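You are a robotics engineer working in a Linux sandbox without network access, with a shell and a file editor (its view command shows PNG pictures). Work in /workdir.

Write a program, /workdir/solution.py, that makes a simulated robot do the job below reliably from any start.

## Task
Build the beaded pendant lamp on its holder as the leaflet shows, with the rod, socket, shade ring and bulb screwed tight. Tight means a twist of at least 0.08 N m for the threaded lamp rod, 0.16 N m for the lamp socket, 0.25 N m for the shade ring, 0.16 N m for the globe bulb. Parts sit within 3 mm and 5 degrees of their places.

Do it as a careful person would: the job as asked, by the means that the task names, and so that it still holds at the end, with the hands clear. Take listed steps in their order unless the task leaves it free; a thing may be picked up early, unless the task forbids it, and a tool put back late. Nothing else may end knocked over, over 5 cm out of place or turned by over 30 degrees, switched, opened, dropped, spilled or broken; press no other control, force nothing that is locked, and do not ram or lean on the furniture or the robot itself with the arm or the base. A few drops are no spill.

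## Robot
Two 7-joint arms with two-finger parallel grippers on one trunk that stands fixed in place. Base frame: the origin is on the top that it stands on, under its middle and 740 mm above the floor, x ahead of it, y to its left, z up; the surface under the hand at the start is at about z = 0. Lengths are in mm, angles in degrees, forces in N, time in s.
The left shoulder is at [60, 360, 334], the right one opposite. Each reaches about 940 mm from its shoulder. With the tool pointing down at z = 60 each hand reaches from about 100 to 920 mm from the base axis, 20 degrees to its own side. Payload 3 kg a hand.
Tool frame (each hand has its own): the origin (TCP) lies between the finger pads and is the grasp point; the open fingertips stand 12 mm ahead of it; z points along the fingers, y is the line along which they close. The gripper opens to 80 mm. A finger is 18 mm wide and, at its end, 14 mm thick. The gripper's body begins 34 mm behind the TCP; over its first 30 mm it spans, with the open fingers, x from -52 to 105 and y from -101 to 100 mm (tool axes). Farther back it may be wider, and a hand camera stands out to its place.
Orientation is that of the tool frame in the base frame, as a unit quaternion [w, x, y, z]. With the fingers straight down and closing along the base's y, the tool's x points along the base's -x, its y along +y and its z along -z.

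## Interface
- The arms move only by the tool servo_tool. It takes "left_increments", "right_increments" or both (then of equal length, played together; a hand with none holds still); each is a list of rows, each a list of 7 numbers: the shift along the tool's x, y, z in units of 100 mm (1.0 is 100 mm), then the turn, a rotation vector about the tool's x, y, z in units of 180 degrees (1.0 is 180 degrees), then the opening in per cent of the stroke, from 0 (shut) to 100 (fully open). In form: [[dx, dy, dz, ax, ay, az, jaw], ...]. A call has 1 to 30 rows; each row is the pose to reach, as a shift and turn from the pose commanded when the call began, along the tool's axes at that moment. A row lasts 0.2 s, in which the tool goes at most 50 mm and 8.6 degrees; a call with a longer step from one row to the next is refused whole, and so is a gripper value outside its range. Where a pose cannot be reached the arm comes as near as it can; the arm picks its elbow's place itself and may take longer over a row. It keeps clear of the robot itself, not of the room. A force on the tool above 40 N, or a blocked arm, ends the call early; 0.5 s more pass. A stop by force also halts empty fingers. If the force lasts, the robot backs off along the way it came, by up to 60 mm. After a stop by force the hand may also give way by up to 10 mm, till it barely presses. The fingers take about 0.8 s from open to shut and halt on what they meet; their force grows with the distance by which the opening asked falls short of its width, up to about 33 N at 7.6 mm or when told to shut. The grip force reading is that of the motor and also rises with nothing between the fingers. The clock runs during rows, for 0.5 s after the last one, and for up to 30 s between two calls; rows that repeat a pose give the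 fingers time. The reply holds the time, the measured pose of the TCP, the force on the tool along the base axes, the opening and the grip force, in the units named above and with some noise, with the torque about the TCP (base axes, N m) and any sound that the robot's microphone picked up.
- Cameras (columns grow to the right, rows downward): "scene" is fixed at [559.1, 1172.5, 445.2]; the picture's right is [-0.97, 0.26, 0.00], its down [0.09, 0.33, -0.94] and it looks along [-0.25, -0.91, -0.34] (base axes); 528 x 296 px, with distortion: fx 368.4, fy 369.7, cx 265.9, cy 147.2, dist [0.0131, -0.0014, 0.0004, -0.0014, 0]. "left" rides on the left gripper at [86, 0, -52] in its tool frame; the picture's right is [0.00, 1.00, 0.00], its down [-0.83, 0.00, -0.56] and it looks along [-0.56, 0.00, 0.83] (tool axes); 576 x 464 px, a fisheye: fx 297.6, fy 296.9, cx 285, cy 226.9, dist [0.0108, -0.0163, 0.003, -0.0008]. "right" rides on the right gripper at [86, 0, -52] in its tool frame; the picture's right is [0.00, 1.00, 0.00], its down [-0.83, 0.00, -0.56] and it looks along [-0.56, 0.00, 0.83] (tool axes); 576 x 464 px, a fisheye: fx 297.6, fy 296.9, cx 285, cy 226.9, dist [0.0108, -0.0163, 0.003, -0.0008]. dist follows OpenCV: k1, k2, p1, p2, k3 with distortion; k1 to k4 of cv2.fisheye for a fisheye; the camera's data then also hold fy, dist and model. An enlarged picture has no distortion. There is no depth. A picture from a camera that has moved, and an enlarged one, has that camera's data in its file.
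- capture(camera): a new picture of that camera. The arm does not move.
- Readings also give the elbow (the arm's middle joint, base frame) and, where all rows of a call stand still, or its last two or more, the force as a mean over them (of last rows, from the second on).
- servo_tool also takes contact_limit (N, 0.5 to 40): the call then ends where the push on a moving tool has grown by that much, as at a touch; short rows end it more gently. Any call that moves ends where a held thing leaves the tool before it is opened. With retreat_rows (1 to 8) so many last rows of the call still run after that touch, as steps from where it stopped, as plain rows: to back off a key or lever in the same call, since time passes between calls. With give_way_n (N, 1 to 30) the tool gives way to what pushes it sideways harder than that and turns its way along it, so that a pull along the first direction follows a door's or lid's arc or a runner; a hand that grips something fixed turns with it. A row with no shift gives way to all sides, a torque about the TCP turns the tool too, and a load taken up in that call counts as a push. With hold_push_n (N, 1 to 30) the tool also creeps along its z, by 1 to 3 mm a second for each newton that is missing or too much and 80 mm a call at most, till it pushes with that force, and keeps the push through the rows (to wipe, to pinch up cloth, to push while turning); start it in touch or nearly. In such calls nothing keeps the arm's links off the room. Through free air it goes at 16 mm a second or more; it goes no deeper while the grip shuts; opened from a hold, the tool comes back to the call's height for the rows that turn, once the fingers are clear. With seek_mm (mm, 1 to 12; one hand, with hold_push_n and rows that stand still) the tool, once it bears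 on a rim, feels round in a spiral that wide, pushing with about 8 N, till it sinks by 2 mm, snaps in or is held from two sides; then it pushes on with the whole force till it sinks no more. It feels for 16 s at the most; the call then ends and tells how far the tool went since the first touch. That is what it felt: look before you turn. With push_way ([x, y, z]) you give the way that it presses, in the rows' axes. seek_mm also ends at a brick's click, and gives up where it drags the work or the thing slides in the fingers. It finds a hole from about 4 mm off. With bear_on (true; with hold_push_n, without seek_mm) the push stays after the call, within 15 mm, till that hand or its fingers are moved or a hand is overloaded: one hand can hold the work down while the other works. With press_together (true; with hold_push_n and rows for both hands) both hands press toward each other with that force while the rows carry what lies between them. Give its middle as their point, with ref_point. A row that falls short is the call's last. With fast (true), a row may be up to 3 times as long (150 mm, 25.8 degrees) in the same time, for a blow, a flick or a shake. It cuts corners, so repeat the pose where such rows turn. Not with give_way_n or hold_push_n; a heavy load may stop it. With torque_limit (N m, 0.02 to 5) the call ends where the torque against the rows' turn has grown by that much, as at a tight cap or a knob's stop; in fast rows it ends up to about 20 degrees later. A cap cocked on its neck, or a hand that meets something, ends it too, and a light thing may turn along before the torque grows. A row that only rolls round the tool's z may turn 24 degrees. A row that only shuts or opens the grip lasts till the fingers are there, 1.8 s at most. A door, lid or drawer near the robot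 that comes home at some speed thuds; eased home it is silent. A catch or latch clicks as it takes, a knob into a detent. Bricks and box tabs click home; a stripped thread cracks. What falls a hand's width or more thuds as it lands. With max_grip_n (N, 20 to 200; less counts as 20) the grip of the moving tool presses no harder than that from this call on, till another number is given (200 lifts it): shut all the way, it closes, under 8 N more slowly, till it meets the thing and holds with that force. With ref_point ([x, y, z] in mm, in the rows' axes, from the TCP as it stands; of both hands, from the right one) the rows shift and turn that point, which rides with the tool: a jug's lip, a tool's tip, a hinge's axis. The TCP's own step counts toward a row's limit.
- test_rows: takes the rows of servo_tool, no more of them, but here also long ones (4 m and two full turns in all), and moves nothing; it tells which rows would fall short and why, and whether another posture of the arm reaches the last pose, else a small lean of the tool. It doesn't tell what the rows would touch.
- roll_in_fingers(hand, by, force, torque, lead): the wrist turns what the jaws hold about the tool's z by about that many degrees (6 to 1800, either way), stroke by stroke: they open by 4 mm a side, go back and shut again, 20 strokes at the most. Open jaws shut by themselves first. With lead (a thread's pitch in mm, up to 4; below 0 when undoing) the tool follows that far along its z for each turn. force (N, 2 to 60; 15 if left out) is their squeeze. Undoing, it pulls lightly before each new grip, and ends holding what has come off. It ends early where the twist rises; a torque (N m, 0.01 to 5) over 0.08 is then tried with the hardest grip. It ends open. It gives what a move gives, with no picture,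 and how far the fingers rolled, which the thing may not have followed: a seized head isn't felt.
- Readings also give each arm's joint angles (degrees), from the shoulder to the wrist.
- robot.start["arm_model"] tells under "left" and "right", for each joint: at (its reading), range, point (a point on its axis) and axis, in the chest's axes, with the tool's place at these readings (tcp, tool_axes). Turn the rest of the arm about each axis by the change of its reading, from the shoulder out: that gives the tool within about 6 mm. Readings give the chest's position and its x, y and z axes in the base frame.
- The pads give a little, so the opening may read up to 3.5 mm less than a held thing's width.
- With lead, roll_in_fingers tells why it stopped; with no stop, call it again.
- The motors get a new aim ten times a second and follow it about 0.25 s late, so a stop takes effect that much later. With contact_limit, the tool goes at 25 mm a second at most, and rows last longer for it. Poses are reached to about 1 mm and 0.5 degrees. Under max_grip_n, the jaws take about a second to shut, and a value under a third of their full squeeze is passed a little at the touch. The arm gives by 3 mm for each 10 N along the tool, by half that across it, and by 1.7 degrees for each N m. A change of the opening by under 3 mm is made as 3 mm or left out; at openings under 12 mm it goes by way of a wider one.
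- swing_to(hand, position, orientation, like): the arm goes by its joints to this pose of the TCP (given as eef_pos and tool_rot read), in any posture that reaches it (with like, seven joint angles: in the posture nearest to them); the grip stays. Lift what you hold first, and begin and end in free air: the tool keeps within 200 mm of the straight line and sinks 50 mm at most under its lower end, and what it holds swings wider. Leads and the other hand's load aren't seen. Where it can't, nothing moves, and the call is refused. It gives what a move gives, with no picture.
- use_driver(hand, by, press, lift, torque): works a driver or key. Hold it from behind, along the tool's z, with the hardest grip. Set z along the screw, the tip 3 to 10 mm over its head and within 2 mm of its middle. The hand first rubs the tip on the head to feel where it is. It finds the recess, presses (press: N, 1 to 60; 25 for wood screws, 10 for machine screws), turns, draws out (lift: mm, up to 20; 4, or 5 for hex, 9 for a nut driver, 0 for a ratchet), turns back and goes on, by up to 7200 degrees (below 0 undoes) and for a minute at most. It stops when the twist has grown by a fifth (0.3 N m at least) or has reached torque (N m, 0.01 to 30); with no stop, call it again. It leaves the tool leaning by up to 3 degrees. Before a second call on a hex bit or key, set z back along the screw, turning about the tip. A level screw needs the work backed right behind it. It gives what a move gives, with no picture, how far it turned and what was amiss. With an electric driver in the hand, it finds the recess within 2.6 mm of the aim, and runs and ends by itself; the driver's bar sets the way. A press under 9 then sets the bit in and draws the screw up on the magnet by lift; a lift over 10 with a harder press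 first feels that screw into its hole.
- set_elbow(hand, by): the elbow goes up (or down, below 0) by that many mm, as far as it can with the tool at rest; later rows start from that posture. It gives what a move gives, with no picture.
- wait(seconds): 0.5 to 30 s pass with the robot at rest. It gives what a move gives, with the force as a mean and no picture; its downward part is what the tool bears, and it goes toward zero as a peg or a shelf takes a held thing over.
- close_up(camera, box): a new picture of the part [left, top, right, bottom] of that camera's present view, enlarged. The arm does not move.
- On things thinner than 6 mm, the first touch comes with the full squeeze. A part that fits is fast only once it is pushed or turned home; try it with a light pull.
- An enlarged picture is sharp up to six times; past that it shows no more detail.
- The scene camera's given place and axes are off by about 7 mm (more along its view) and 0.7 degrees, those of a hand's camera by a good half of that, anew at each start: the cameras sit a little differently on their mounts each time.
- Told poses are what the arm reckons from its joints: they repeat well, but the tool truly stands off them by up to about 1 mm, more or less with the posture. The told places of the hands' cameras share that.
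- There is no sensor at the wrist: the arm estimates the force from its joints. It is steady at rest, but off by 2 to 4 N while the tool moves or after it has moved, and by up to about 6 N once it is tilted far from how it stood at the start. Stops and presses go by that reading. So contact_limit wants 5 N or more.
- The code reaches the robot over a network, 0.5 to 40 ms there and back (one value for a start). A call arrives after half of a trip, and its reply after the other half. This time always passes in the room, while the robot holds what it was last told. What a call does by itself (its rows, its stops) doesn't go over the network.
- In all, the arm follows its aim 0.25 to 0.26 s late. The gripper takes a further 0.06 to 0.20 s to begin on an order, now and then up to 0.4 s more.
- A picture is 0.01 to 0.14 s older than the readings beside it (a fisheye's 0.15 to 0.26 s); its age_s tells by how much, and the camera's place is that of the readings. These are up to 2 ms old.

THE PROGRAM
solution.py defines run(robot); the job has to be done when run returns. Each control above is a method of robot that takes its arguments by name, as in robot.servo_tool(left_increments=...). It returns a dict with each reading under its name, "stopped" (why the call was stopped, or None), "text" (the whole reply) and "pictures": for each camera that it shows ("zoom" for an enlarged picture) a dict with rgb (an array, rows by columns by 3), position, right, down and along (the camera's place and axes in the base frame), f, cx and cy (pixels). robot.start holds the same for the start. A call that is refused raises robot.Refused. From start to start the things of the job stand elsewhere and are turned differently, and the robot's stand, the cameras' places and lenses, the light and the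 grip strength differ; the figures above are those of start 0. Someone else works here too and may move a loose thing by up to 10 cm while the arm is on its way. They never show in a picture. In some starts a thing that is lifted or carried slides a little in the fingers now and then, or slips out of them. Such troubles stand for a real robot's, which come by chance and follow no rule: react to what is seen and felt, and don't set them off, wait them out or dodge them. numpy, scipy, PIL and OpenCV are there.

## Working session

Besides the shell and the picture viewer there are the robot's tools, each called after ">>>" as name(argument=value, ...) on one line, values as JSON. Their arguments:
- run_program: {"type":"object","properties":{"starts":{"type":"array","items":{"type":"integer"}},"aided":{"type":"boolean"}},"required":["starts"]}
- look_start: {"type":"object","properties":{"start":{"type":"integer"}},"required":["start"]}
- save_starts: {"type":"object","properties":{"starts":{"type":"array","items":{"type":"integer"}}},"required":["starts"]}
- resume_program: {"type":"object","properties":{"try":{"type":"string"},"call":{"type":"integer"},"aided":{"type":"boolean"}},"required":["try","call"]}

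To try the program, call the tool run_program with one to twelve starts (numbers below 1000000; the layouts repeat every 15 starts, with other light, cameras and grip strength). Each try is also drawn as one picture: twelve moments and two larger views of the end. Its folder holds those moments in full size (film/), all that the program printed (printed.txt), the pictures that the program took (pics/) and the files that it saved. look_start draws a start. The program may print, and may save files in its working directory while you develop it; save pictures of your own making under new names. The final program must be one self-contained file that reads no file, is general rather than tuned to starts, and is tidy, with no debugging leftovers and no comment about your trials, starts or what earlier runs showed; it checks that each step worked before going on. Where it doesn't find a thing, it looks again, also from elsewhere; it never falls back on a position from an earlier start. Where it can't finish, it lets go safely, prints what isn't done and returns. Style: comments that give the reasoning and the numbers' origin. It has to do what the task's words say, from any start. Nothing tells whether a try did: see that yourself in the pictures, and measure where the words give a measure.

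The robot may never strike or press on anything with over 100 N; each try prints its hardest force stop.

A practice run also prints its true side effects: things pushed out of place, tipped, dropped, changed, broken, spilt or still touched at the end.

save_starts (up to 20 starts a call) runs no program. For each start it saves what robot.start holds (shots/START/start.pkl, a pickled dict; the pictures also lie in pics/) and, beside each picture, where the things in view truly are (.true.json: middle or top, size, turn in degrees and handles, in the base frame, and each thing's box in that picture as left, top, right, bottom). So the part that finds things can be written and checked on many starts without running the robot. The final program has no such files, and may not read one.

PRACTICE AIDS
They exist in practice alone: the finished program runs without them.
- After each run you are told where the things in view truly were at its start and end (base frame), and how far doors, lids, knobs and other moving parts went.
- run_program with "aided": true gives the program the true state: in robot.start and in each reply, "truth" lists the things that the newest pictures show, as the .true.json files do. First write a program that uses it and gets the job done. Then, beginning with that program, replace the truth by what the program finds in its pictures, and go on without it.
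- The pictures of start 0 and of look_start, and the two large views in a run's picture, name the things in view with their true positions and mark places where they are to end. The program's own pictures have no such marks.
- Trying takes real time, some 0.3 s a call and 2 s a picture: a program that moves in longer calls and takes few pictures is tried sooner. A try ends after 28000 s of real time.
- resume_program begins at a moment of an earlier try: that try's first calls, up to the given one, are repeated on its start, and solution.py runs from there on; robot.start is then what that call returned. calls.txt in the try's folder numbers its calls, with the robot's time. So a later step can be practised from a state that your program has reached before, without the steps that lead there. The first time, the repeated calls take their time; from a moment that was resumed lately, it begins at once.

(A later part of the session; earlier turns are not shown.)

```bash
cd /workdir; ls; ls src dev runs; wc -l src/*.py
```

```text
dev
pics
runs
shots
solution.py
src
start0
tmp
dev:
base.py
e1.py
e10.py
e11.py
e12.py
e13.py
e14.py
e15.py
e16.py
e17.py
e2.py
e3.py
e4.py
e5.py
e6.py
e7.py
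e8.py
e9.py
kin.py
lay.py
m1.py
m2.py
m3.py
m4.py
m5.py
m6.py
m7.py
m8.py
m9.py
mos.py
p1.py

runs:
002_start1
003_start13
004_start13
005_start13
006_start13
007_start13
008_start13
009_start1
009_start13
009_start2
010_start13
011_start13
012_start13
013_start13
014_start13
015_start13
016_start13
017_start13
018_start13
019_start13
020_start0
020_start11
020_start3
020_start4
021_start1
021_start10
021_start12
021_start13
021_start14
021_start2
021_start5
021_start6
021_start7
021_start8
021_start9
022_start0

src:
10_geometry.py
20_arm.py
30_hand.py
40_view.py
   76 src/10_geometry.py
  254 src/20_arm.py
  144 src/30_hand.py
   52 src/40_view.py
  526 total
```

```bash
cd /workdir; cat src/10_geometry.py src/20_arm.py
```

```text
from collections import namedtuple

import cv2
import numpy as np
from scipy.optimize import least_squares
from scipy.spatial.transform import Rotation

UP = np.array([0.0, 0.0, 1.0])
DOWN = np.diag([-1.0, 1.0, -1.0])   # tool axes with the fingers down, closing along y


class Trouble(Exception):
    """A step did not work out; the message says what was seen or felt."""


# ---------------------------------------------------------------- geometry

def unit(v):
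    return v / (np.linalg.norm(v, axis=-1, keepdims=True) + 1e-12)


def turn(axis, degrees):
    """Rotation matrix (or a stack of them) about a unit axis."""
    return Rotation.from_rotvec(np.multiply.outer(degrees, axis), degrees=True).as_matrix()


def turn_vector(matrix):
    return Rotation.from_matrix(matrix).as_rotvec(degrees=True)


def turn_onto(a, b):
    """The least rotation that takes the unit vector a to b."""
    return turn(unit(np.cross(a, b)), angle_between(a, b))


def angle_between(a, b):
    return np.degrees(np.arctan2(np.linalg.norm(np.cross(a, b), axis=-1), np.sum(a * b, -1)))


def pointing_down(yaw, pitch=0.0):
    """Tool axes with a level closing line; a positive pitch raises the camera's side."""
    return turn(UP, yaw) @ DOWN @ turn([0, 1, 0], pitch)


def at_height(point, z):
    return np.array([point[0], point[1], z], float)


def apart(a, b):
    """Distance seen from above."""
    return np.hypot(a[0] - b[0], a[1] - b[1])


class Column:
    """An upright cylinder to keep clear of."""

    def __init__(self, place, radius, top, bottom=-50.0):
        self.place, self.radius, self.top, self.bottom = np.array(place[:2]), radius, top, bottom

    def distance(self, points):
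        side = np.hypot(points[..., 0] - self.place[0], points[..., 1] - self.place[1]) - self.radius
        over = np.maximum(points[..., 2] - self.top, self.bottom - points[..., 2])
        return np.hypot(np.maximum(side, 0), np.maximum(over, 0)) + np.minimum(np.maximum(side, over), 0)


class Box:
    """A box to keep clear of; the columns of axes are its edges' directions."""

    def __init__(self, middle, axes, size):
        self.middle, self.axes, self.half = np.array(middle, float), axes, np.array(size) / 2

    def distance(self, points):
        out = np.abs((points - self.middle) @ self.axes) - self.half
        return np.linalg.norm(np.maximum(out, 0), axis=-1) + np.minimum(out.max(-1), 0)


# ---------------------------------------------------------------- arm model and planning

# The trunk: a round foot on the base axis, a bracket behind it and a pole that leans back.
TRUNK = np.array([[0, 0, 30, 52], [0, 0, 85, 56], [-60, 0, 100, 42], [-105, 0, 100, 36]]
                 + [[-15 - 0.19 * h, 0, 120 + h, 30] for h in range(0, 800, 40)], float)

KEEP_OUT = 34.0     # the controller halts a hand about this far from an arm's foot or shoulder
NO_BALLS = np.zeros((0, 4))


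class Linkage:
    """Kinematics of one arm from robot.start["arm_model"], and its shape as balls."""

    def __init__(self, start, side):
        model = start["arm_model"][side]
        axes, origin = np.array(start["chest axes"], float).T, np.array(start["chest position"])
        self.at = np.array(model["at"], float)
        self.low, self.high = np.array(model["range"], float).T
        self.point = np.array(model["point"]) @ axes.T + origin
        self.axis = unit(np.array(model["axis"]) @ axes.T)
        self.tcp = axes @ model["tcp"] + origin
        self.tool = Rotation.from_matrix(axes @ np.array(model["tool_axes"]).T).as_matrix()
        self.cross = np.array([np.cross(np.eye(3), a) for a in self.axis])
        self.link, self.centre, self.radius = map(np.array, zip(*self._shape()))
        # Links that can meet: hand and wrist with the lower links, the forearm's far
        # half with foot and shoulder, and the hand's body with the forearm.
        a, b = np.meshgrid(self.link, self.link, indexing="ij")
        from_wrist = np.linalg.norm(self.centre - self.point[5], axis=1)
        body = ((self.centre - self.tcp) @ self.tool[:, 2] > -100)[:, None]
        self.pairs = np.nonzero((a >= 6) & (b <= 2) | (a == 7) & (b == 5) & body
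                                | (a == 5) & (b <= 1) & (from_wrist < 180)[:, None])

    def _shape(self):
        """(link, centre, radius) of balls that fill the links' outlines in the pictures."""
        shoulder, upper, elbow, wrist = self.point[[1, 2, 3, 5]]
        foot = at_height(shoulder, 0)
        u = unit(upper - shoulder)
        f = self.axis[4] * np.sign(self.axis[4] @ (wrist - elbow))
        mirror = np.sign(self.axis[0, 2])       # the left arm is the right one's mirror image
        a2, a4, a6 = mirror * self.axis[[1, 3, 5]]

        def tool(x, y, z):
            return self.tcp + self.tool @ [x, y, z]

        return [
            (0, foot + [0, 0, 95], 66), (0, foot + [-70, 0, 70], 75), (0, foot + [10, 0, 25], 68),
            (0, foot + [-80, 50, 15], 55), (0, foot + [-80, -50, 15], 55),
            (1, shoulder - 75 * a2, 56), (1, shoulder - 30 * a2, 60), (1, shoulder - 170 * UP, 58),
            (1, shoulder - 60 * a2 - 60 * UP, 56), (1, shoulder - 120 * UP - 15 * a2, 60),
            (2, shoulder + 30 * a2, 60), (2, shoulder + 75 * a2, 56), (2, shoulder + 170 * u, 58),
            (2, shoulder + 60 * a2 + 60 * u, 56), (2, shoulder + 120 * u + 15 * a2, 60),
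            (3, upper - 100 * u, 60), (3, (upper + elbow) / 2 - 45 * u + 30 * a4, 56),
            (3, elbow + 60 * a4, 54), (3, elbow + 20 * a4, 56),
            (4, elbow - 20 * a4, 56), (4, elbow - 60 * a4, 54), (4, wrist - 289 * f, 57),
            (4, (wrist + elbow) / 2 - 147 * f - 30 * a4, 56),
            (5, wrist - 230 * f, 57), (5, wrist - 180 * f + 45 * a6, 45),
            (5, wrist - 135 * f + 80 * a6, 32), (5, wrist - 95 * f + 90 * a6, 34),
            (5, wrist - 50 * f + 92 * a6, 38), (5, wrist + 82 * a6, 48), (5, wrist + 35 * a6, 52),
            (6, wrist, 52), (6, (wrist + tool(0, 0, -207)) / 2, 54), (6, tool(0, 0, -243), 48),
            (6, tool(0, 0, -207), 50), (6, tool(0, 0, -170), 48),
            (7, tool(0, 0, -128), 47), (7, tool(0, -58, -124), 30), (7, tool(0, 58, -124), 30),
            (7, tool(86, 0, -55), 23), (7, tool(62, 0, -85), 15),
            *[(7, tool(0, y, -86), 32) for y in (-72, -36, 0, 36, 72)],
            *[(7, tool(0, y, -58), 25) for y in (-80, -48, -16, 16, 48, 80)]]

    def frames(self, q):
        """Rotation and shift of the eight links, for each row of joint angles."""
        angle = np.radians(q - self.at)[..., None, None]
        rot, shift = np.empty((len(q), 8, 3, 3)), np.zeros((len(q), 8, 3))
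        rot[:, 0] = np.eye(3)
        for j, k in enumerate(self.cross):
            joint = np.eye(3) + np.sin(angle[:, j]) * k + (1 - np.cos(angle[:, j])) * (k @ k)
            rot[:, j + 1] = rot[:, j] @ joint
            shift[:, j + 1] = shift[:, j] + (rot[:, j] - rot[:, j + 1]) @ self.point[j]
        return rot, shift

    def pose(self, q):
        rot, shift = self.frames(np.atleast_2d(q))
        return rot[:, 7] @ self.tcp + shift[:, 7], rot[:, 7] @ self.tool

    def balls(self, q, extra=NO_BALLS):
        """Centres and radii of the arm's balls, then of extra ones given in tool axes."""
        link = np.r_[self.link, np.full(len(extra), 7)]
        centre = np.r_[self.centre, self.tcp + extra[:, :3] @ self.tool.T]
        rot, shift = self.frames(np.atleast_2d(q))
        centres = np.einsum("nmab,mb->nma", rot[:, link], centre) + shift[:, link]
        return centres, np.r_[self.radius, extra[:, 3]]

    def solve(self, q, place, axes, steps=40):
        """Least joint motion from each row of q to the pose, which is also how servo_tool
        moves the arm. Gives the angles and whether they reach it."""
        q = np.array(np.atleast_2d(q), float)
        for step in range(steps + 1):
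            rot, shift = self.frames(q)
            tcp = rot[:, 7] @ self.tcp + shift[:, 7]
            twist = Rotation.from_matrix(axes @ (rot[:, 7] @ self.tool).transpose(0, 2, 1)).as_rotvec()
            error = np.c_[(place - tcp) / 300, twist]       # 300 mm weigh as much as a radian
            worst = np.abs(error).max(1)
            if step == steps or worst.max() < 1e-4:
                return q, worst < 2e-3
            axis = np.einsum("njab,jb->nja", rot[:, :7], self.axis)
            point = np.einsum("njab,jb->nja", rot[:, :7], self.point) + shift[:, :7]
            jac = np.concatenate([np.cross(axis, tcp[:, None] - point) / 300, axis], 2)
            square = jac.transpose(0, 2, 1) @ jac + 1e-3 * np.eye(6)
            change = np.degrees(jac @ np.linalg.solve(square, error[..., None]))[..., 0]
            change /= np.maximum(1, np.abs(change).max(1, keepdims=True) / 25)
            q = np.clip(q + change, self.low + 2, self.high - 2)

    def slack(self, q):
        """Degrees left to the nearest joint limit."""
        return np.minimum(q - self.low, self.high - q).min(-1)


def finger_balls(opening):
    """The fingers in tool axes: 18 x 14 mm at the ends, splayed outward farther back."""
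    half = opening / 2
    return np.array([[0, s * (half + out), z, r] for s in (-1, 1)
                     for out, z, r in ((7, 2, 10), (12, -12, 11), (24, -26, 12))], float)


def gaps(centres, radius, balls):
    """For each posture and each of its balls, the gap to the nearest of other balls."""
    squares = (centres ** 2).sum(2)[..., None] + (balls[:, :3] ** 2).sum(1)
    between = np.sqrt(np.maximum(squares - 2 * centres @ balls[:, :3].T, 0))
    return (between - balls[:, 3]).min(2) - radius


Approach = namedtuple("Approach", "cost place axes above there")    # above, there: joint angles


class Space:
    """The room that one arm has among the things on the table, the trunk and the other arm."""

    def __init__(self, linkage, solids, other, opening, load):
        self.linkage, self.solids, self.other = linkage, solids, other
        self.extra = np.r_[finger_balls(opening), load]

    def clearances(self, q):
        """For each row of joint angles, the mm left between the arm and itself, to the other
        arm, from its links to the things about, and from fingers and load to them."""
        arm = self.linkage
        centres, radius = arm.balls(q, self.extra)
        link = np.r_[arm.link, np.full(len(self.extra), 8)]         # 8: fingers and load
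        shy = radius + np.where(link == 8, 10, KEEP_OUT)
        a, b = arm.pairs
        own = np.linalg.norm(centres[:, a] - centres[:, b], axis=2) - radius[b]
        own = (own - np.where((link[a] > 5) & (link[b] <= 1), shy[a], radius[a])).min(1)
        a, b = link == 8, link <= 2
        tips = np.linalg.norm(centres[:, a, None] - centres[:, None, b], axis=3)
        own = np.minimum(own, (tips - shy[a, None] - radius[b]).min((1, 2)))
        other = gaps(centres, shy, self.other)[:, link > 1].min(1)
        # The balls fit the links more loosely than the hand, so these are given some mm more.
        grown = (radius + np.select([link == 8, link == 7], [0, 2], 10))[link > 2]
        centres, link = centres[:, link > 2], link[link > 2]
        things = gaps(centres, grown, TRUNK)
        for solid in self.solids:
            things = np.minimum(things, solid.distance(centres) - grown)
        table = (centres[..., 2] - grown)[:, link < 8]
        links = np.minimum(things[:, link < 8], table + 3).min(1)
        return np.c_[own, other, links, things[:, link == 8].min(1)]

    def gap(self, q):
        return self.clearances(q).min(1)

    def is_free(self, a, b, need):
        """Whether the straight way in joint space keeps the clearance need(q)."""
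        q = np.linspace(a, b, int(np.abs(b - a).max() / 2.5) + 2)
        return all((self.gap(part) >= need(part)).all() for part in (q[::5], q))

    def route(self, start, goal, rng, margin=20.0):
        """Postures to pass on the way from start to goal, or None. Two trees of free
        postures grow from the ends till they meet; then the corners are cut."""
        ends = np.array([start, goal])
        spare = np.minimum(self.gap(ends) - 1, margin)
        floor = min(self.linkage.pose(ends)[0][:, 2].min() - 15, 100)

        def need(q):
            # Near an end the arm may be as close to things as it is there.
            away = np.abs(q[:, None] - ends).max(2)
            wanted = np.minimum((spare + np.maximum(away - 8, 0) * 0.6).min(1), margin)
            return np.where(self.linkage.pose(q)[0][:, 2] < floor, np.inf, wanted)

        if self.is_free(start, goal, need):
            return [goal]
        trees = [[(start, None)], [(goal, None)]]
        for attempt in range(900):
            mine, theirs = trees[attempt % 2], trees[1 - attempt % 2]
            aim = start + rng.uniform() * (goal - start) + rng.normal(0, 20 + attempt / 8, 7)
            aim = np.clip(aim, self.linkage.low + 4, self.linkage.high - 4)
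            near = min(mine, key=lambda node: np.linalg.norm(node[0] - aim))
            aim = near[0] + (aim - near[0]) * min(1, rng.uniform(10, 50) / np.abs(aim - near[0]).max())
            if not self.is_free(near[0], aim, need):
                continue
            mine.append((aim, near))
            across = min(theirs, key=lambda node: np.linalg.norm(node[0] - aim))
            if self.is_free(aim, across[0], need):
                halves = [[], []]
                for half, node in zip(halves, (across, mine[-1]) if attempt % 2 else (mine[-1], across)):
                    while node:
                        half.append(node[0])
                        node = node[1]
                return self._shorten(halves[0][::-1] + halves[1], need)[1:]
        return None

    def _shorten(self, way, need):
        short, i = [way[0]], 0
        while i < len(way) - 1:
            i = next(j for j in range(len(way) - 1, i, -1) if j == i + 1 or self.is_free(way[i], way[j], need))
            short.append(way[i])
        for share in (0.6, 0.4, 0.25):
            for i in range(1, len(short) - 1):
                pulled = short[i] + share * ((short[i - 1] + short[i + 1]) / 2 - short[i])
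                if self.is_free(short[i - 1], pulled, need) and self.is_free(pulled, short[i + 1], need):
                    short[i] = pulled
        return short

    def approaches(self, places, axes, rise, now, rng, sweep=0.0, tries=1200):
        """Ways to come straight down by rise mm onto one of the given poses, best first.
        With sweep the wrist must also be free to roll that many degrees either way."""
        arm = self.linkage
        index = rng.integers(len(axes), size=tries)
        seeds = rng.uniform(arm.low, arm.high, (tries, 7))
        seeds[::3] = np.clip(now + rng.normal(0, 1, seeds[::3].shape) * [15, 10, 15, 10, 15, 10, 70],
                             arm.low, arm.high)

        def cost(q, clear, slack):
            """Room and distance from the joints' ends count most; then a short way there and
            a forearm that is not twisted, from which the other places are easy to reach."""
            travel = np.abs(q - now) @ [1, 1, 1, 1, 0.8, 0.8, 0.35]
            room = (120 / (np.maximum(clear, 0) + 4)).sum(1) + 150 / (np.maximum(slack, 0) + 2)
            return np.where((clear.min(1) > 0) & (slack >= 2), room + travel / 25 + (q[:, 4] / 50) ** 2, np.inf)

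        for kept in (60, 200):      # the second round searches near the best of the first
            there, ok = arm.solve(seeds, places[index], axes[index], 25)
            if not ok.any():
                return []
            there, index = there[ok], index[ok]
            clear, slack = self.clearances(there), arm.slack(there)
            order = np.lexsort((-np.minimum(clear.min(1), slack - 2), cost(there, clear, slack)))[:kept]
            there, index, clear, slack = there[order], index[order], clear[order], slack[order]
            if kept == 60:
                seeds = np.repeat(there, 10, 0) + rng.normal(0, 10, (10 * len(there), 7))
                index = (np.repeat(index, 10) + rng.integers(-2, 3, len(seeds))) % len(axes)
        for roll in np.linspace(-sweep, sweep, 9) if sweep else ():
            rolled = there + [0, 0, 0, 0, 0, 0, roll]
            clear, slack = np.minimum(clear, self.clearances(rolled)), np.minimum(slack, arm.slack(rolled))
        above = there
        for height in np.linspace(0, rise, int(np.ceil(rise / 15)) + 1)[1:]:
            above, ok = arm.solve(above, places[index] + height * UP, axes[index], 8)
            clear = np.minimum(clear, self.clearances(above))
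            slack = np.minimum(slack, np.where(ok, arm.slack(above), 0))
        costs = cost(above, clear, slack)
        return [Approach(costs[i], places[index[i]], axes[index[i]], above[i], there[i])
                for i in np.argsort(costs) if np.isfinite(costs[i])]
```

```bash
cd /workdir; cat src/30_hand.py src/40_view.py
```

```text
# ---------------------------------------------------------------- moving one arm

class Hand:
    """One arm with its gripper. The readings are shared and always the newest."""

    def __init__(self, robot, readings, side, rng):
        self.robot, self.readings, self.side, self.rng = robot, readings, side, rng
        self.linkage = Linkage(robot.start, side)
        self.base = at_height(self.linkage.point[1], 0)
        self.other = None           # the other hand
        self.load = NO_BALLS        # what it carries, as balls in tool axes
        self.opening = self.width
        self.take_stock()

    def read(self, name):
        return np.array(self.readings[f"{self.side}_{name}"], float)

    @property
    def place(self):
        return self.read("eef_pos")

    @property
    def axes(self):
        return Rotation.from_quat(np.roll(self.read("tool_rot"), -1)).as_matrix()

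    @property
    def joints(self):
        return self.read("joint angles")

    @property
    def width(self):
        return float(self.read("gripper_width"))

    def take_stock(self):
        """Rows count from the commanded pose; where that is unknown, the measured one stands in."""
        self.aim, self.aim_axes = self.place, self.axes

    def order(self, control, **arguments):
        """Use a control; gives the reason why it stopped early, or an empty text."""
        reply = getattr(self.robot, control)(**arguments)
        self.readings.update(reply)
        stopped = reply["stopped"] or ""
        if "left the tool" in stopped:
            self.take_stock()
            raise Trouble("it slipped out of the fingers")
        return stopped

    def rows(self, place, axes, step, twist):
        shift = self.aim_axes.T @ (place - self.aim)
        roll = turn_vector(self.aim_axes.T @ axes)
        count = int(np.ceil(max(1, np.linalg.norm(shift) / step, np.linalg.norm(roll) / twist)))
        return [[*(shift * share / 100).tolist(), *(roll * share / 180).tolist(), min(self.opening / 0.8, 100.0)]
                for share in np.arange(1, count + 1) / count]

    def move(self, place=None, axes=None, opening=None, step=20.0, twist=8.0, dwell=0, **options):
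        """Straight to a pose, in rows of so many mm and degrees; gives why it stopped early."""
        place = self.aim if place is None else np.array(place, float)
        axes = self.aim_axes if axes is None else axes
        if opening is not None:
            self.opening = float(min(opening, 80))
        rows = self.rows(place, axes, max(step, np.linalg.norm(place - self.aim) / 24), twist)
        stopped = self.order("servo_tool", **{f"{self.side}_increments": rows + rows[-1:] * dwell}, **options)
        if stopped or "hold_push_n" in options or np.linalg.norm(self.place - place) > 5:
            self.take_stock()
        else:
            self.aim, self.aim_axes = place, axes
        return stopped

    def settle(self, place, axes):
        """Go to a pose in free air and take out what the arm lags behind its aim."""
        for _ in range(3):
            self.move(place, axes)
            if np.linalg.norm(self.place - place) < 0.6 and np.abs(turn_vector(self.axes.T @ axes)).max() < 0.4:
                return
            self.take_stock()
        if np.linalg.norm(self.place - place) > 2:
            raise Trouble("the arm falls short of its place")

    def reaches(self, place, axes=None):
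        """Whether the controller would let the tool go straight to that pose."""
        rows = self.rows(place, self.aim_axes if axes is None else axes, 10, 8)
        return "every row is in reach" in self.robot.test_rows(**{f"{self.side}_increments": rows})["text"]

    def swing(self, posture):
        """To a nearby posture by the joints; whether the controller took it."""
        place, axes = (value[0] for value in self.linkage.pose(posture))
        try:
            stopped = self.order("swing_to", hand=self.side, position=place.tolist(), like=posture.tolist(),
                                 orientation=np.roll(Rotation.from_matrix(axes).as_quat(), 1).tolist())
        except self.robot.Refused:
            return False
        self.aim, self.aim_axes = place, axes
        if stopped:
            self.take_stock()
            raise Trouble(f"the {self.side} arm was stopped on its way ({stopped})")
        return True

    def balls(self):
        centres, radius = self.linkage.balls(self.joints, np.r_[finger_balls(self.opening), self.load])
        return np.c_[centres[0], radius]

    def stem(self):
        """The part of the arm that cannot make way for the other one."""
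        foot = self.linkage.link == 0
        return np.r_[np.c_[self.linkage.centre[foot], self.linkage.radius[foot]],
                     [[*at_height(self.base, z), 62] for z in range(170, 360, 40)]]

    def space(self, solids, other=None):
        return Space(self.linkage, solids, self.other.balls() if other is None else other, self.opening, self.load)

    def travel(self, posture, solids):
        """Round the solids to a posture, in legs short enough that swing_to keeps to the plan."""
        space = self.space(solids)
        for leg in (60, 30, 30, 15):
            way = space.route(self.joints, posture, self.rng)
            if way and all(self._follow(corner, leg) for corner in way):
                return
        raise Trouble(f"the {self.side} arm finds no way")

    def _follow(self, corner, leg):
        start = self.joints
        count = int((np.abs(corner - start) * [1, 1, 1, 1, 1, 1, 0.5]).max() / leg) + 1
        for posture in np.linspace(start, corner, count + 1)[1:]:
            if not (self.swing(posture) or self.swing((self.joints + posture) / 2) and self.swing(posture)):
                return False
        return True

    def make_room(self, postures, solids):
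        """Rest where the other arm, in and between those postures, has the most room."""
        centres, radius = self.other.linkage.balls(
            np.concatenate([np.linspace(a, b, 5) for a, b in zip(postures, postures[1:])]))
        moving = self.other.linkage.link > 1
        busy = np.c_[centres[:, moving].reshape(-1, 3), np.tile(radius[moving], len(centres))]
        # Rest postures: the upper arm near upright and the hand folded in or raised.
        rests = np.array([self.joints] + [[heading, lean, 0, elbow, 0, wrist, -45]
                                          for heading in range(-150, 151, 15)
                                          for lean, elbow, wrist in ((-25, 130, 75), (-10, 75, 90), (15, 70, 90))])
        room = np.minimum(self.space([], busy).clearances(rests)[:, 1], 70)
        score = room - np.abs(rests - self.joints)[:, :4].sum(1) / 25
        score[1:] -= np.where(self.space(solids).gap(rests[1:]) > 25, 4, np.inf)
        if score.argmax() > 0:
            self.travel(rests[score.argmax()], solids)


# ---------------------------------------------------------------- pictures

class View:
    """A picture with its camera. The mount (shift in mm and turn in degrees, in the camera's
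    own axes) says how the camera truly sits compared with its told pose."""

    def __init__(self, picture, mount):
        self.rgb = picture["rgb"]
        self.size = np.array(self.rgb.shape[1::-1])
        self.centre = np.array([picture["cx"], picture["cy"]])
        self.focal = np.array([picture["f"], picture.get("fy", picture["f"])])
        self.fisheye = picture["dist"] if picture.get("model") == "fisheye" else None
        self.told_place = np.array(picture["position"], float)
        self.told_axes = Rotation.from_matrix(np.c_[picture["right"], picture["down"], picture["along"]]).as_matrix()
        self.remount(mount)

    def remount(self, mount):
        self.place = self.told_place + self.told_axes @ mount[:3]
        self.axes = self.told_axes @ Rotation.from_rotvec(mount[3:], degrees=True).as_matrix()
        return self

    def _bend(self, angle):
        return angle * np.polyval([*self.fisheye[::-1], 1], angle ** 2)

    def project(self, points):
        local = (points - self.place) @ self.axes
        if self.fisheye is None:
            return self.centre + self.focal * local[..., :2] / np.maximum(local[..., 2:], 1e-3)
        off = np.linalg.norm(local[..., :2], axis=-1, keepdims=True) + 1e-9
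        angle = np.minimum(np.arctan2(off, local[..., 2:]), 1.6)
        return self.centre + self.focal * local[..., :2] / off * self._bend(angle)

    def rays(self, pixels):
        flat = (pixels - self.centre) / self.focal
        off = np.linalg.norm(flat, axis=-1, keepdims=True) + 1e-9
        table = np.linspace(0, 1.6, 200)
        angle = np.arctan(off) if self.fisheye is None else np.interp(off, self._bend(table), table)
        return np.concatenate([flat / off * np.sin(angle), np.cos(angle)], -1) @ self.axes.T

    def on_level(self, pixels, z):
        """Where the pixels' rays meet the height z; rays that never do end far away."""
        rays = self.rays(pixels)
        return self.place + rays * (self.place[2] - z) / np.maximum(-rays[..., 2:], 1e-3)

    def shows(self, pixels, border=0):
        return ((pixels >= border) & (pixels <= self.size - 1 - border)).all(-1)

    def scale(self, point):
        """Pixels for each mm at that point."""
        return np.abs(self.project(point + self.axes[:, 0] / 2) - self.project(point - self.axes[:, 0] / 2))[0]
```

```bash
cd /workdir; cat dev/e10.py dev/e16.py dev/e17.py; cat dev/m8.py dev/mos.py dev/lay.py
```

```text
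np.set_printoptions(precision=1, suppress=True, linewidth=200)
rng=np.random.default_rng(0)
def show(h,tag):
    st=h.readings
    extra=[l for l in st['text'].split('\n') if not l.startswith(('left','right','chest','clock','stop'))]
    print(tag,st['clock'],h.place,'F',h.read('wrist_force'),'Tz',h.read('torque')[2],'w',h.width,h.read('finger_force'),'q7',h.joints[6],(st['stopped'] or '')[:80],extra or '')
def setup(robot):
    st=dict(robot.start); L,R=Hand(robot,st,'left',rng),Hand(robot,st,'right',rng); L.other,R.other=R,L
    return L,R
YAWS=np.arange(-180,180,10.)
def over(h,P,rise,solids,pitch=0,off=np.zeros(3),sweep=0,travel=[]):
    Rs=pointing_down(YAWS,pitch); Ps=np.array(P,float)-Rs@off
    A=h.space(solids,h.other.stem()).approaches(Ps,Rs,rise,h.joints,rng,sweep)
    h.other.make_room([h.joints,A[0].above,A[0].there],solids+travel)
    for a in A[:40:4]:
        try: h.travel(a.above,solids+travel); h.settle(a.place+rise*UP,a.axes)
        except Trouble as e: print(e,a.above,h.joints); continue
        if h.reaches(a.place): return a
        print('no reach',a.there,h.joints)
def near(h,name,P):
    c=h.robot.capture(camera=h.side)['truth']+h.robot.capture(camera='scene')['truth']; return min([t for t in c if t['name']==name],key=lambda t:apart(t['centre'],P))
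def tell(h,name,P): t=near(h,name,P); print('   true',t['centre'],t['foot_top_z'],'tilt',t['tilt'],'yaw',t['yaw'])
B=np.array([270.,14.3,0])
_A=turn(UP,-3)@turn([0,1,0],27); LEAF=Box(np.array([564,159,0])+turn(UP,-3)@[-96.5,0,0]+_A@[85,0,148],_A,[170,420,297]); BOARD=Box([270,14,0],np.eye(3),[160,160,40])
import pickle
def station(h,xy,z,solids,pitch=20):
    yaws=np.arange(-180,180,10.); Rs=pointing_down(yaws,pitch); Ps=np.array([*xy,z],float)-Rs@[86,0,-52]
    keep=np.abs(np.sin(np.radians(yaws)))<0.4
    A=h.space(solids,h.other.stem()).approaches(Ps[keep],Rs[keep],0,h.joints,rng)
    h.other.make_room([h.joints,A[0].above],solids); h.travel(A[0].above,solids); h.order('wait',seconds=0.5)
def zoomat(h,v,P,half):
    uv=v.project(np.array(P,float)); r=max(39,half*v.focal[0]/np.linalg.norm(P-v.place)); uv=np.clip(uv,r,v.size-r)
    return h.robot.close_up(camera=h.side,box=[int(x) for x in (*(uv-r),*(uv+r))])['pictures']['zoom']
def run(robot):
    L,R=setup(robot); SLAB=Box([400,0,0],np.eye(3),[3000,3000,2*280]); out=[]; seen=[]
    for h in (L,R): h.move(at_height(h.place,max(390,h.place[2])),opening=80)
    for xy in ((330,280),(330,-280),(150,-110),(150,130),(520,450)):
        h=L if xy[1]>0 else R
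        station(h,xy,500,[SLAB]); c=robot.capture(camera=h.side); pic=c['pictures'][h.side]; v=View(pic,np.zeros(6))
        d=dict(side=h.side,full=pic,truth=c['truth'],st={k:x for k,x in h.readings.items() if k not in('pictures','truth')},zooms=[])
        for t in c['truth']:
            P=np.array(t['centre'])
            if t['name']!='leaflet' and v.shows(v.project(P),20) and apart(P,xy)<400 and not any(apart(P,s)<3 for s in seen):
                seen.append(P); d['zooms'].append((t,zoomat(h,v,P+rng.normal(0,3,3),100)))
        out.append(d)
    pickle.dump(out,open('survey.pkl','wb')); print(len(seen),[ (t['name'],t['centre'][:2]) for d in out for t,_ in d['zooms'] if t['name'] in('lamp socket','shade ring')])
def lookat(h,cam,target,solids,half=None):
    """any roll about the view direction"""
    cam=np.array(cam,float); d=unit(np.array(target,float)-cam)
    A0=turn_onto(np.array([-0.56,0,0.83])/np.hypot(.56,.83),d); Rs=turn(d,np.arange(0,360,10.))@A0; Ps=cam-Rs@[86,0,-52]
    A=h.space(solids).approaches(Ps,Rs,0,h.joints,rng)
    if not A: print('none',cam); return None
    try: h.travel(A[0].above,solids)
    except Trouble as e: print(e,cam); return None
    h.order('wait',seconds=0.5); pic=h.robot.capture(camera=h.side)['pictures'][h.side]; v=View(pic,np.zeros(6))
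    return dict(side=h.side,full=pic,zoom=zoomat(h,v,np.array(target,float),half),st={k:x for k,x in h.readings.items() if k not in('pictures','truth')})
_old=run
def run(robot):
    L,R=setup(robot); SLAB=Box([400,0,0],np.eye(3),[3000,3000,2*280]); out=[]
    for h in (L,R): h.move(at_height(h.place,max(390,h.place[2])),opening=80)
    station(R,(330,-280),500,[SLAB])
    P=np.array([450,-50,450.]); a=R.space([SLAB]).approaches(np.tile(P,(3,1)),pointing_down(np.array([0,0,0.])),0,R.joints,rng)[0]; R.travel(a.above,[SLAB]); R.move(opening=50,dwell=3)
    T=P+[0,0,70]
    for d in ((0,330,0),(300,150,0),(-250,220,0),(0,300,-130),(-200,200,-130)):
        out.append(lookat(L,T+d,T,[SLAB],150))
    low=[Box([400,0,0],np.eye(3),[3000,3000,2*50]),Column((61,-81),20,215),Column((20,-122),30,85),Box([471,152,133],turn(UP,-46),[193,420,265])]
    L.travel(np.array([-30,-25,0,130,0,75,-30.]),[SLAB])
    for c in ((-100,-250,120),(-250,-200,130),(-150,-150,350),(-300,-100,150),(150,-250,350),(-60,-250,250)):
        out.append(lookat(R,c,(-50,0,70),low,130))
    pickle.dump(out,open('shapes.pkl','wb'))
import pickle,glob,sys
exec(''.join(open(f).read() for f in sorted(glob.glob('src/[12]*.py'))))
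sys.path.insert(0,'dev'); from base import project
out=[]
for k in (1,6,0,3,4,7):
    S=pickle.load(open(f'shots/{k}/start.pkl','rb')); c=S['pictures']['scene']; im=cv2.resize(c['rgb'][...,::-1],None,fx=1.8,fy=1.8,interpolation=cv2.INTER_CUBIC)
    for h in ('left','right'):
        a=Linkage(S,h); C,r=a.balls(np.array(S[h+'_joint angles']))
        if k==13: print(h,a.axis.round(2).tolist(),a.low,a.high)
        for p,rr,l in zip(C[0],r,a.link):
            d=(p-c['position'])@c['along']
            if d>100 and 1: cv2.circle(im,tuple((project(c,p)[0]*1.8).astype(int).tolist()),int(1.8*c['f']*rr/d),[(0,0,255),(255,0,0),(0,255,0),(0,255,255),(255,0,255)][l%5],1)
    out.append(cv2.resize(im,(950,533)))
cv2.imwrite('tmp/a.png',np.vstack([np.hstack(out[i:i+2]) for i in (0,2,4)]))
import sys, cv2, numpy as np
# usage: mos.py out cols width files...
out,cols,w=sys.argv[1],int(sys.argv[2]),int(sys.argv[3])
ims=[]
for f in sys.argv[4:]:
    i=cv2.imread(f)
    i=cv2.resize(i,(w,int(i.shape[0]*w/i.shape[1])),interpolation=cv2.INTER_AREA if w<i.shape[1] else cv2.INTER_CUBIC)
    cv2.putText(i,f.split('/')[-1][:-4],(3,14),0,0.45,(0,255,255),1)
    ims.append(i)
rows=[]
for k in range(0,len(ims),cols):
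    r=ims[k:k+cols]; h=max(i.shape[0] for i in r)
    r=[np.pad(i,((0,h-i.shape[0]),(0,0),(0,0))) for i in r]
    r=np.hstack(r); rows.append(np.pad(r,((0,0),(0,cols*w-r.shape[1]),(0,0))))
cv2.imwrite(out,np.vstack(rows))
import json,glob,numpy as np
def layout(k):
    T={}
    for f in sorted(glob.glob(f'shots/{k}/pics/*.true.json')):
        for t in json.load(open(f))['things']:
            L=T.setdefault(t['name'],[])
            if not any(np.hypot(*(np.array(t['centre'])-u['centre'])[:2])<3 for u in L): L.append(t)
    return T
if __name__=='__main__':
  for k in range(15):
    T=layout(k)
    print(k,' '.join(f"{n.split()[0][:3]+n.split()[-1][:3]}"+''.join(f"({t['centre'][0]:.0f},{t['centre'][1]:.0f})" for t in T[n]) for n in sorted(T)), T.get('leaflet',[{}])[0].get('yaw'))
```

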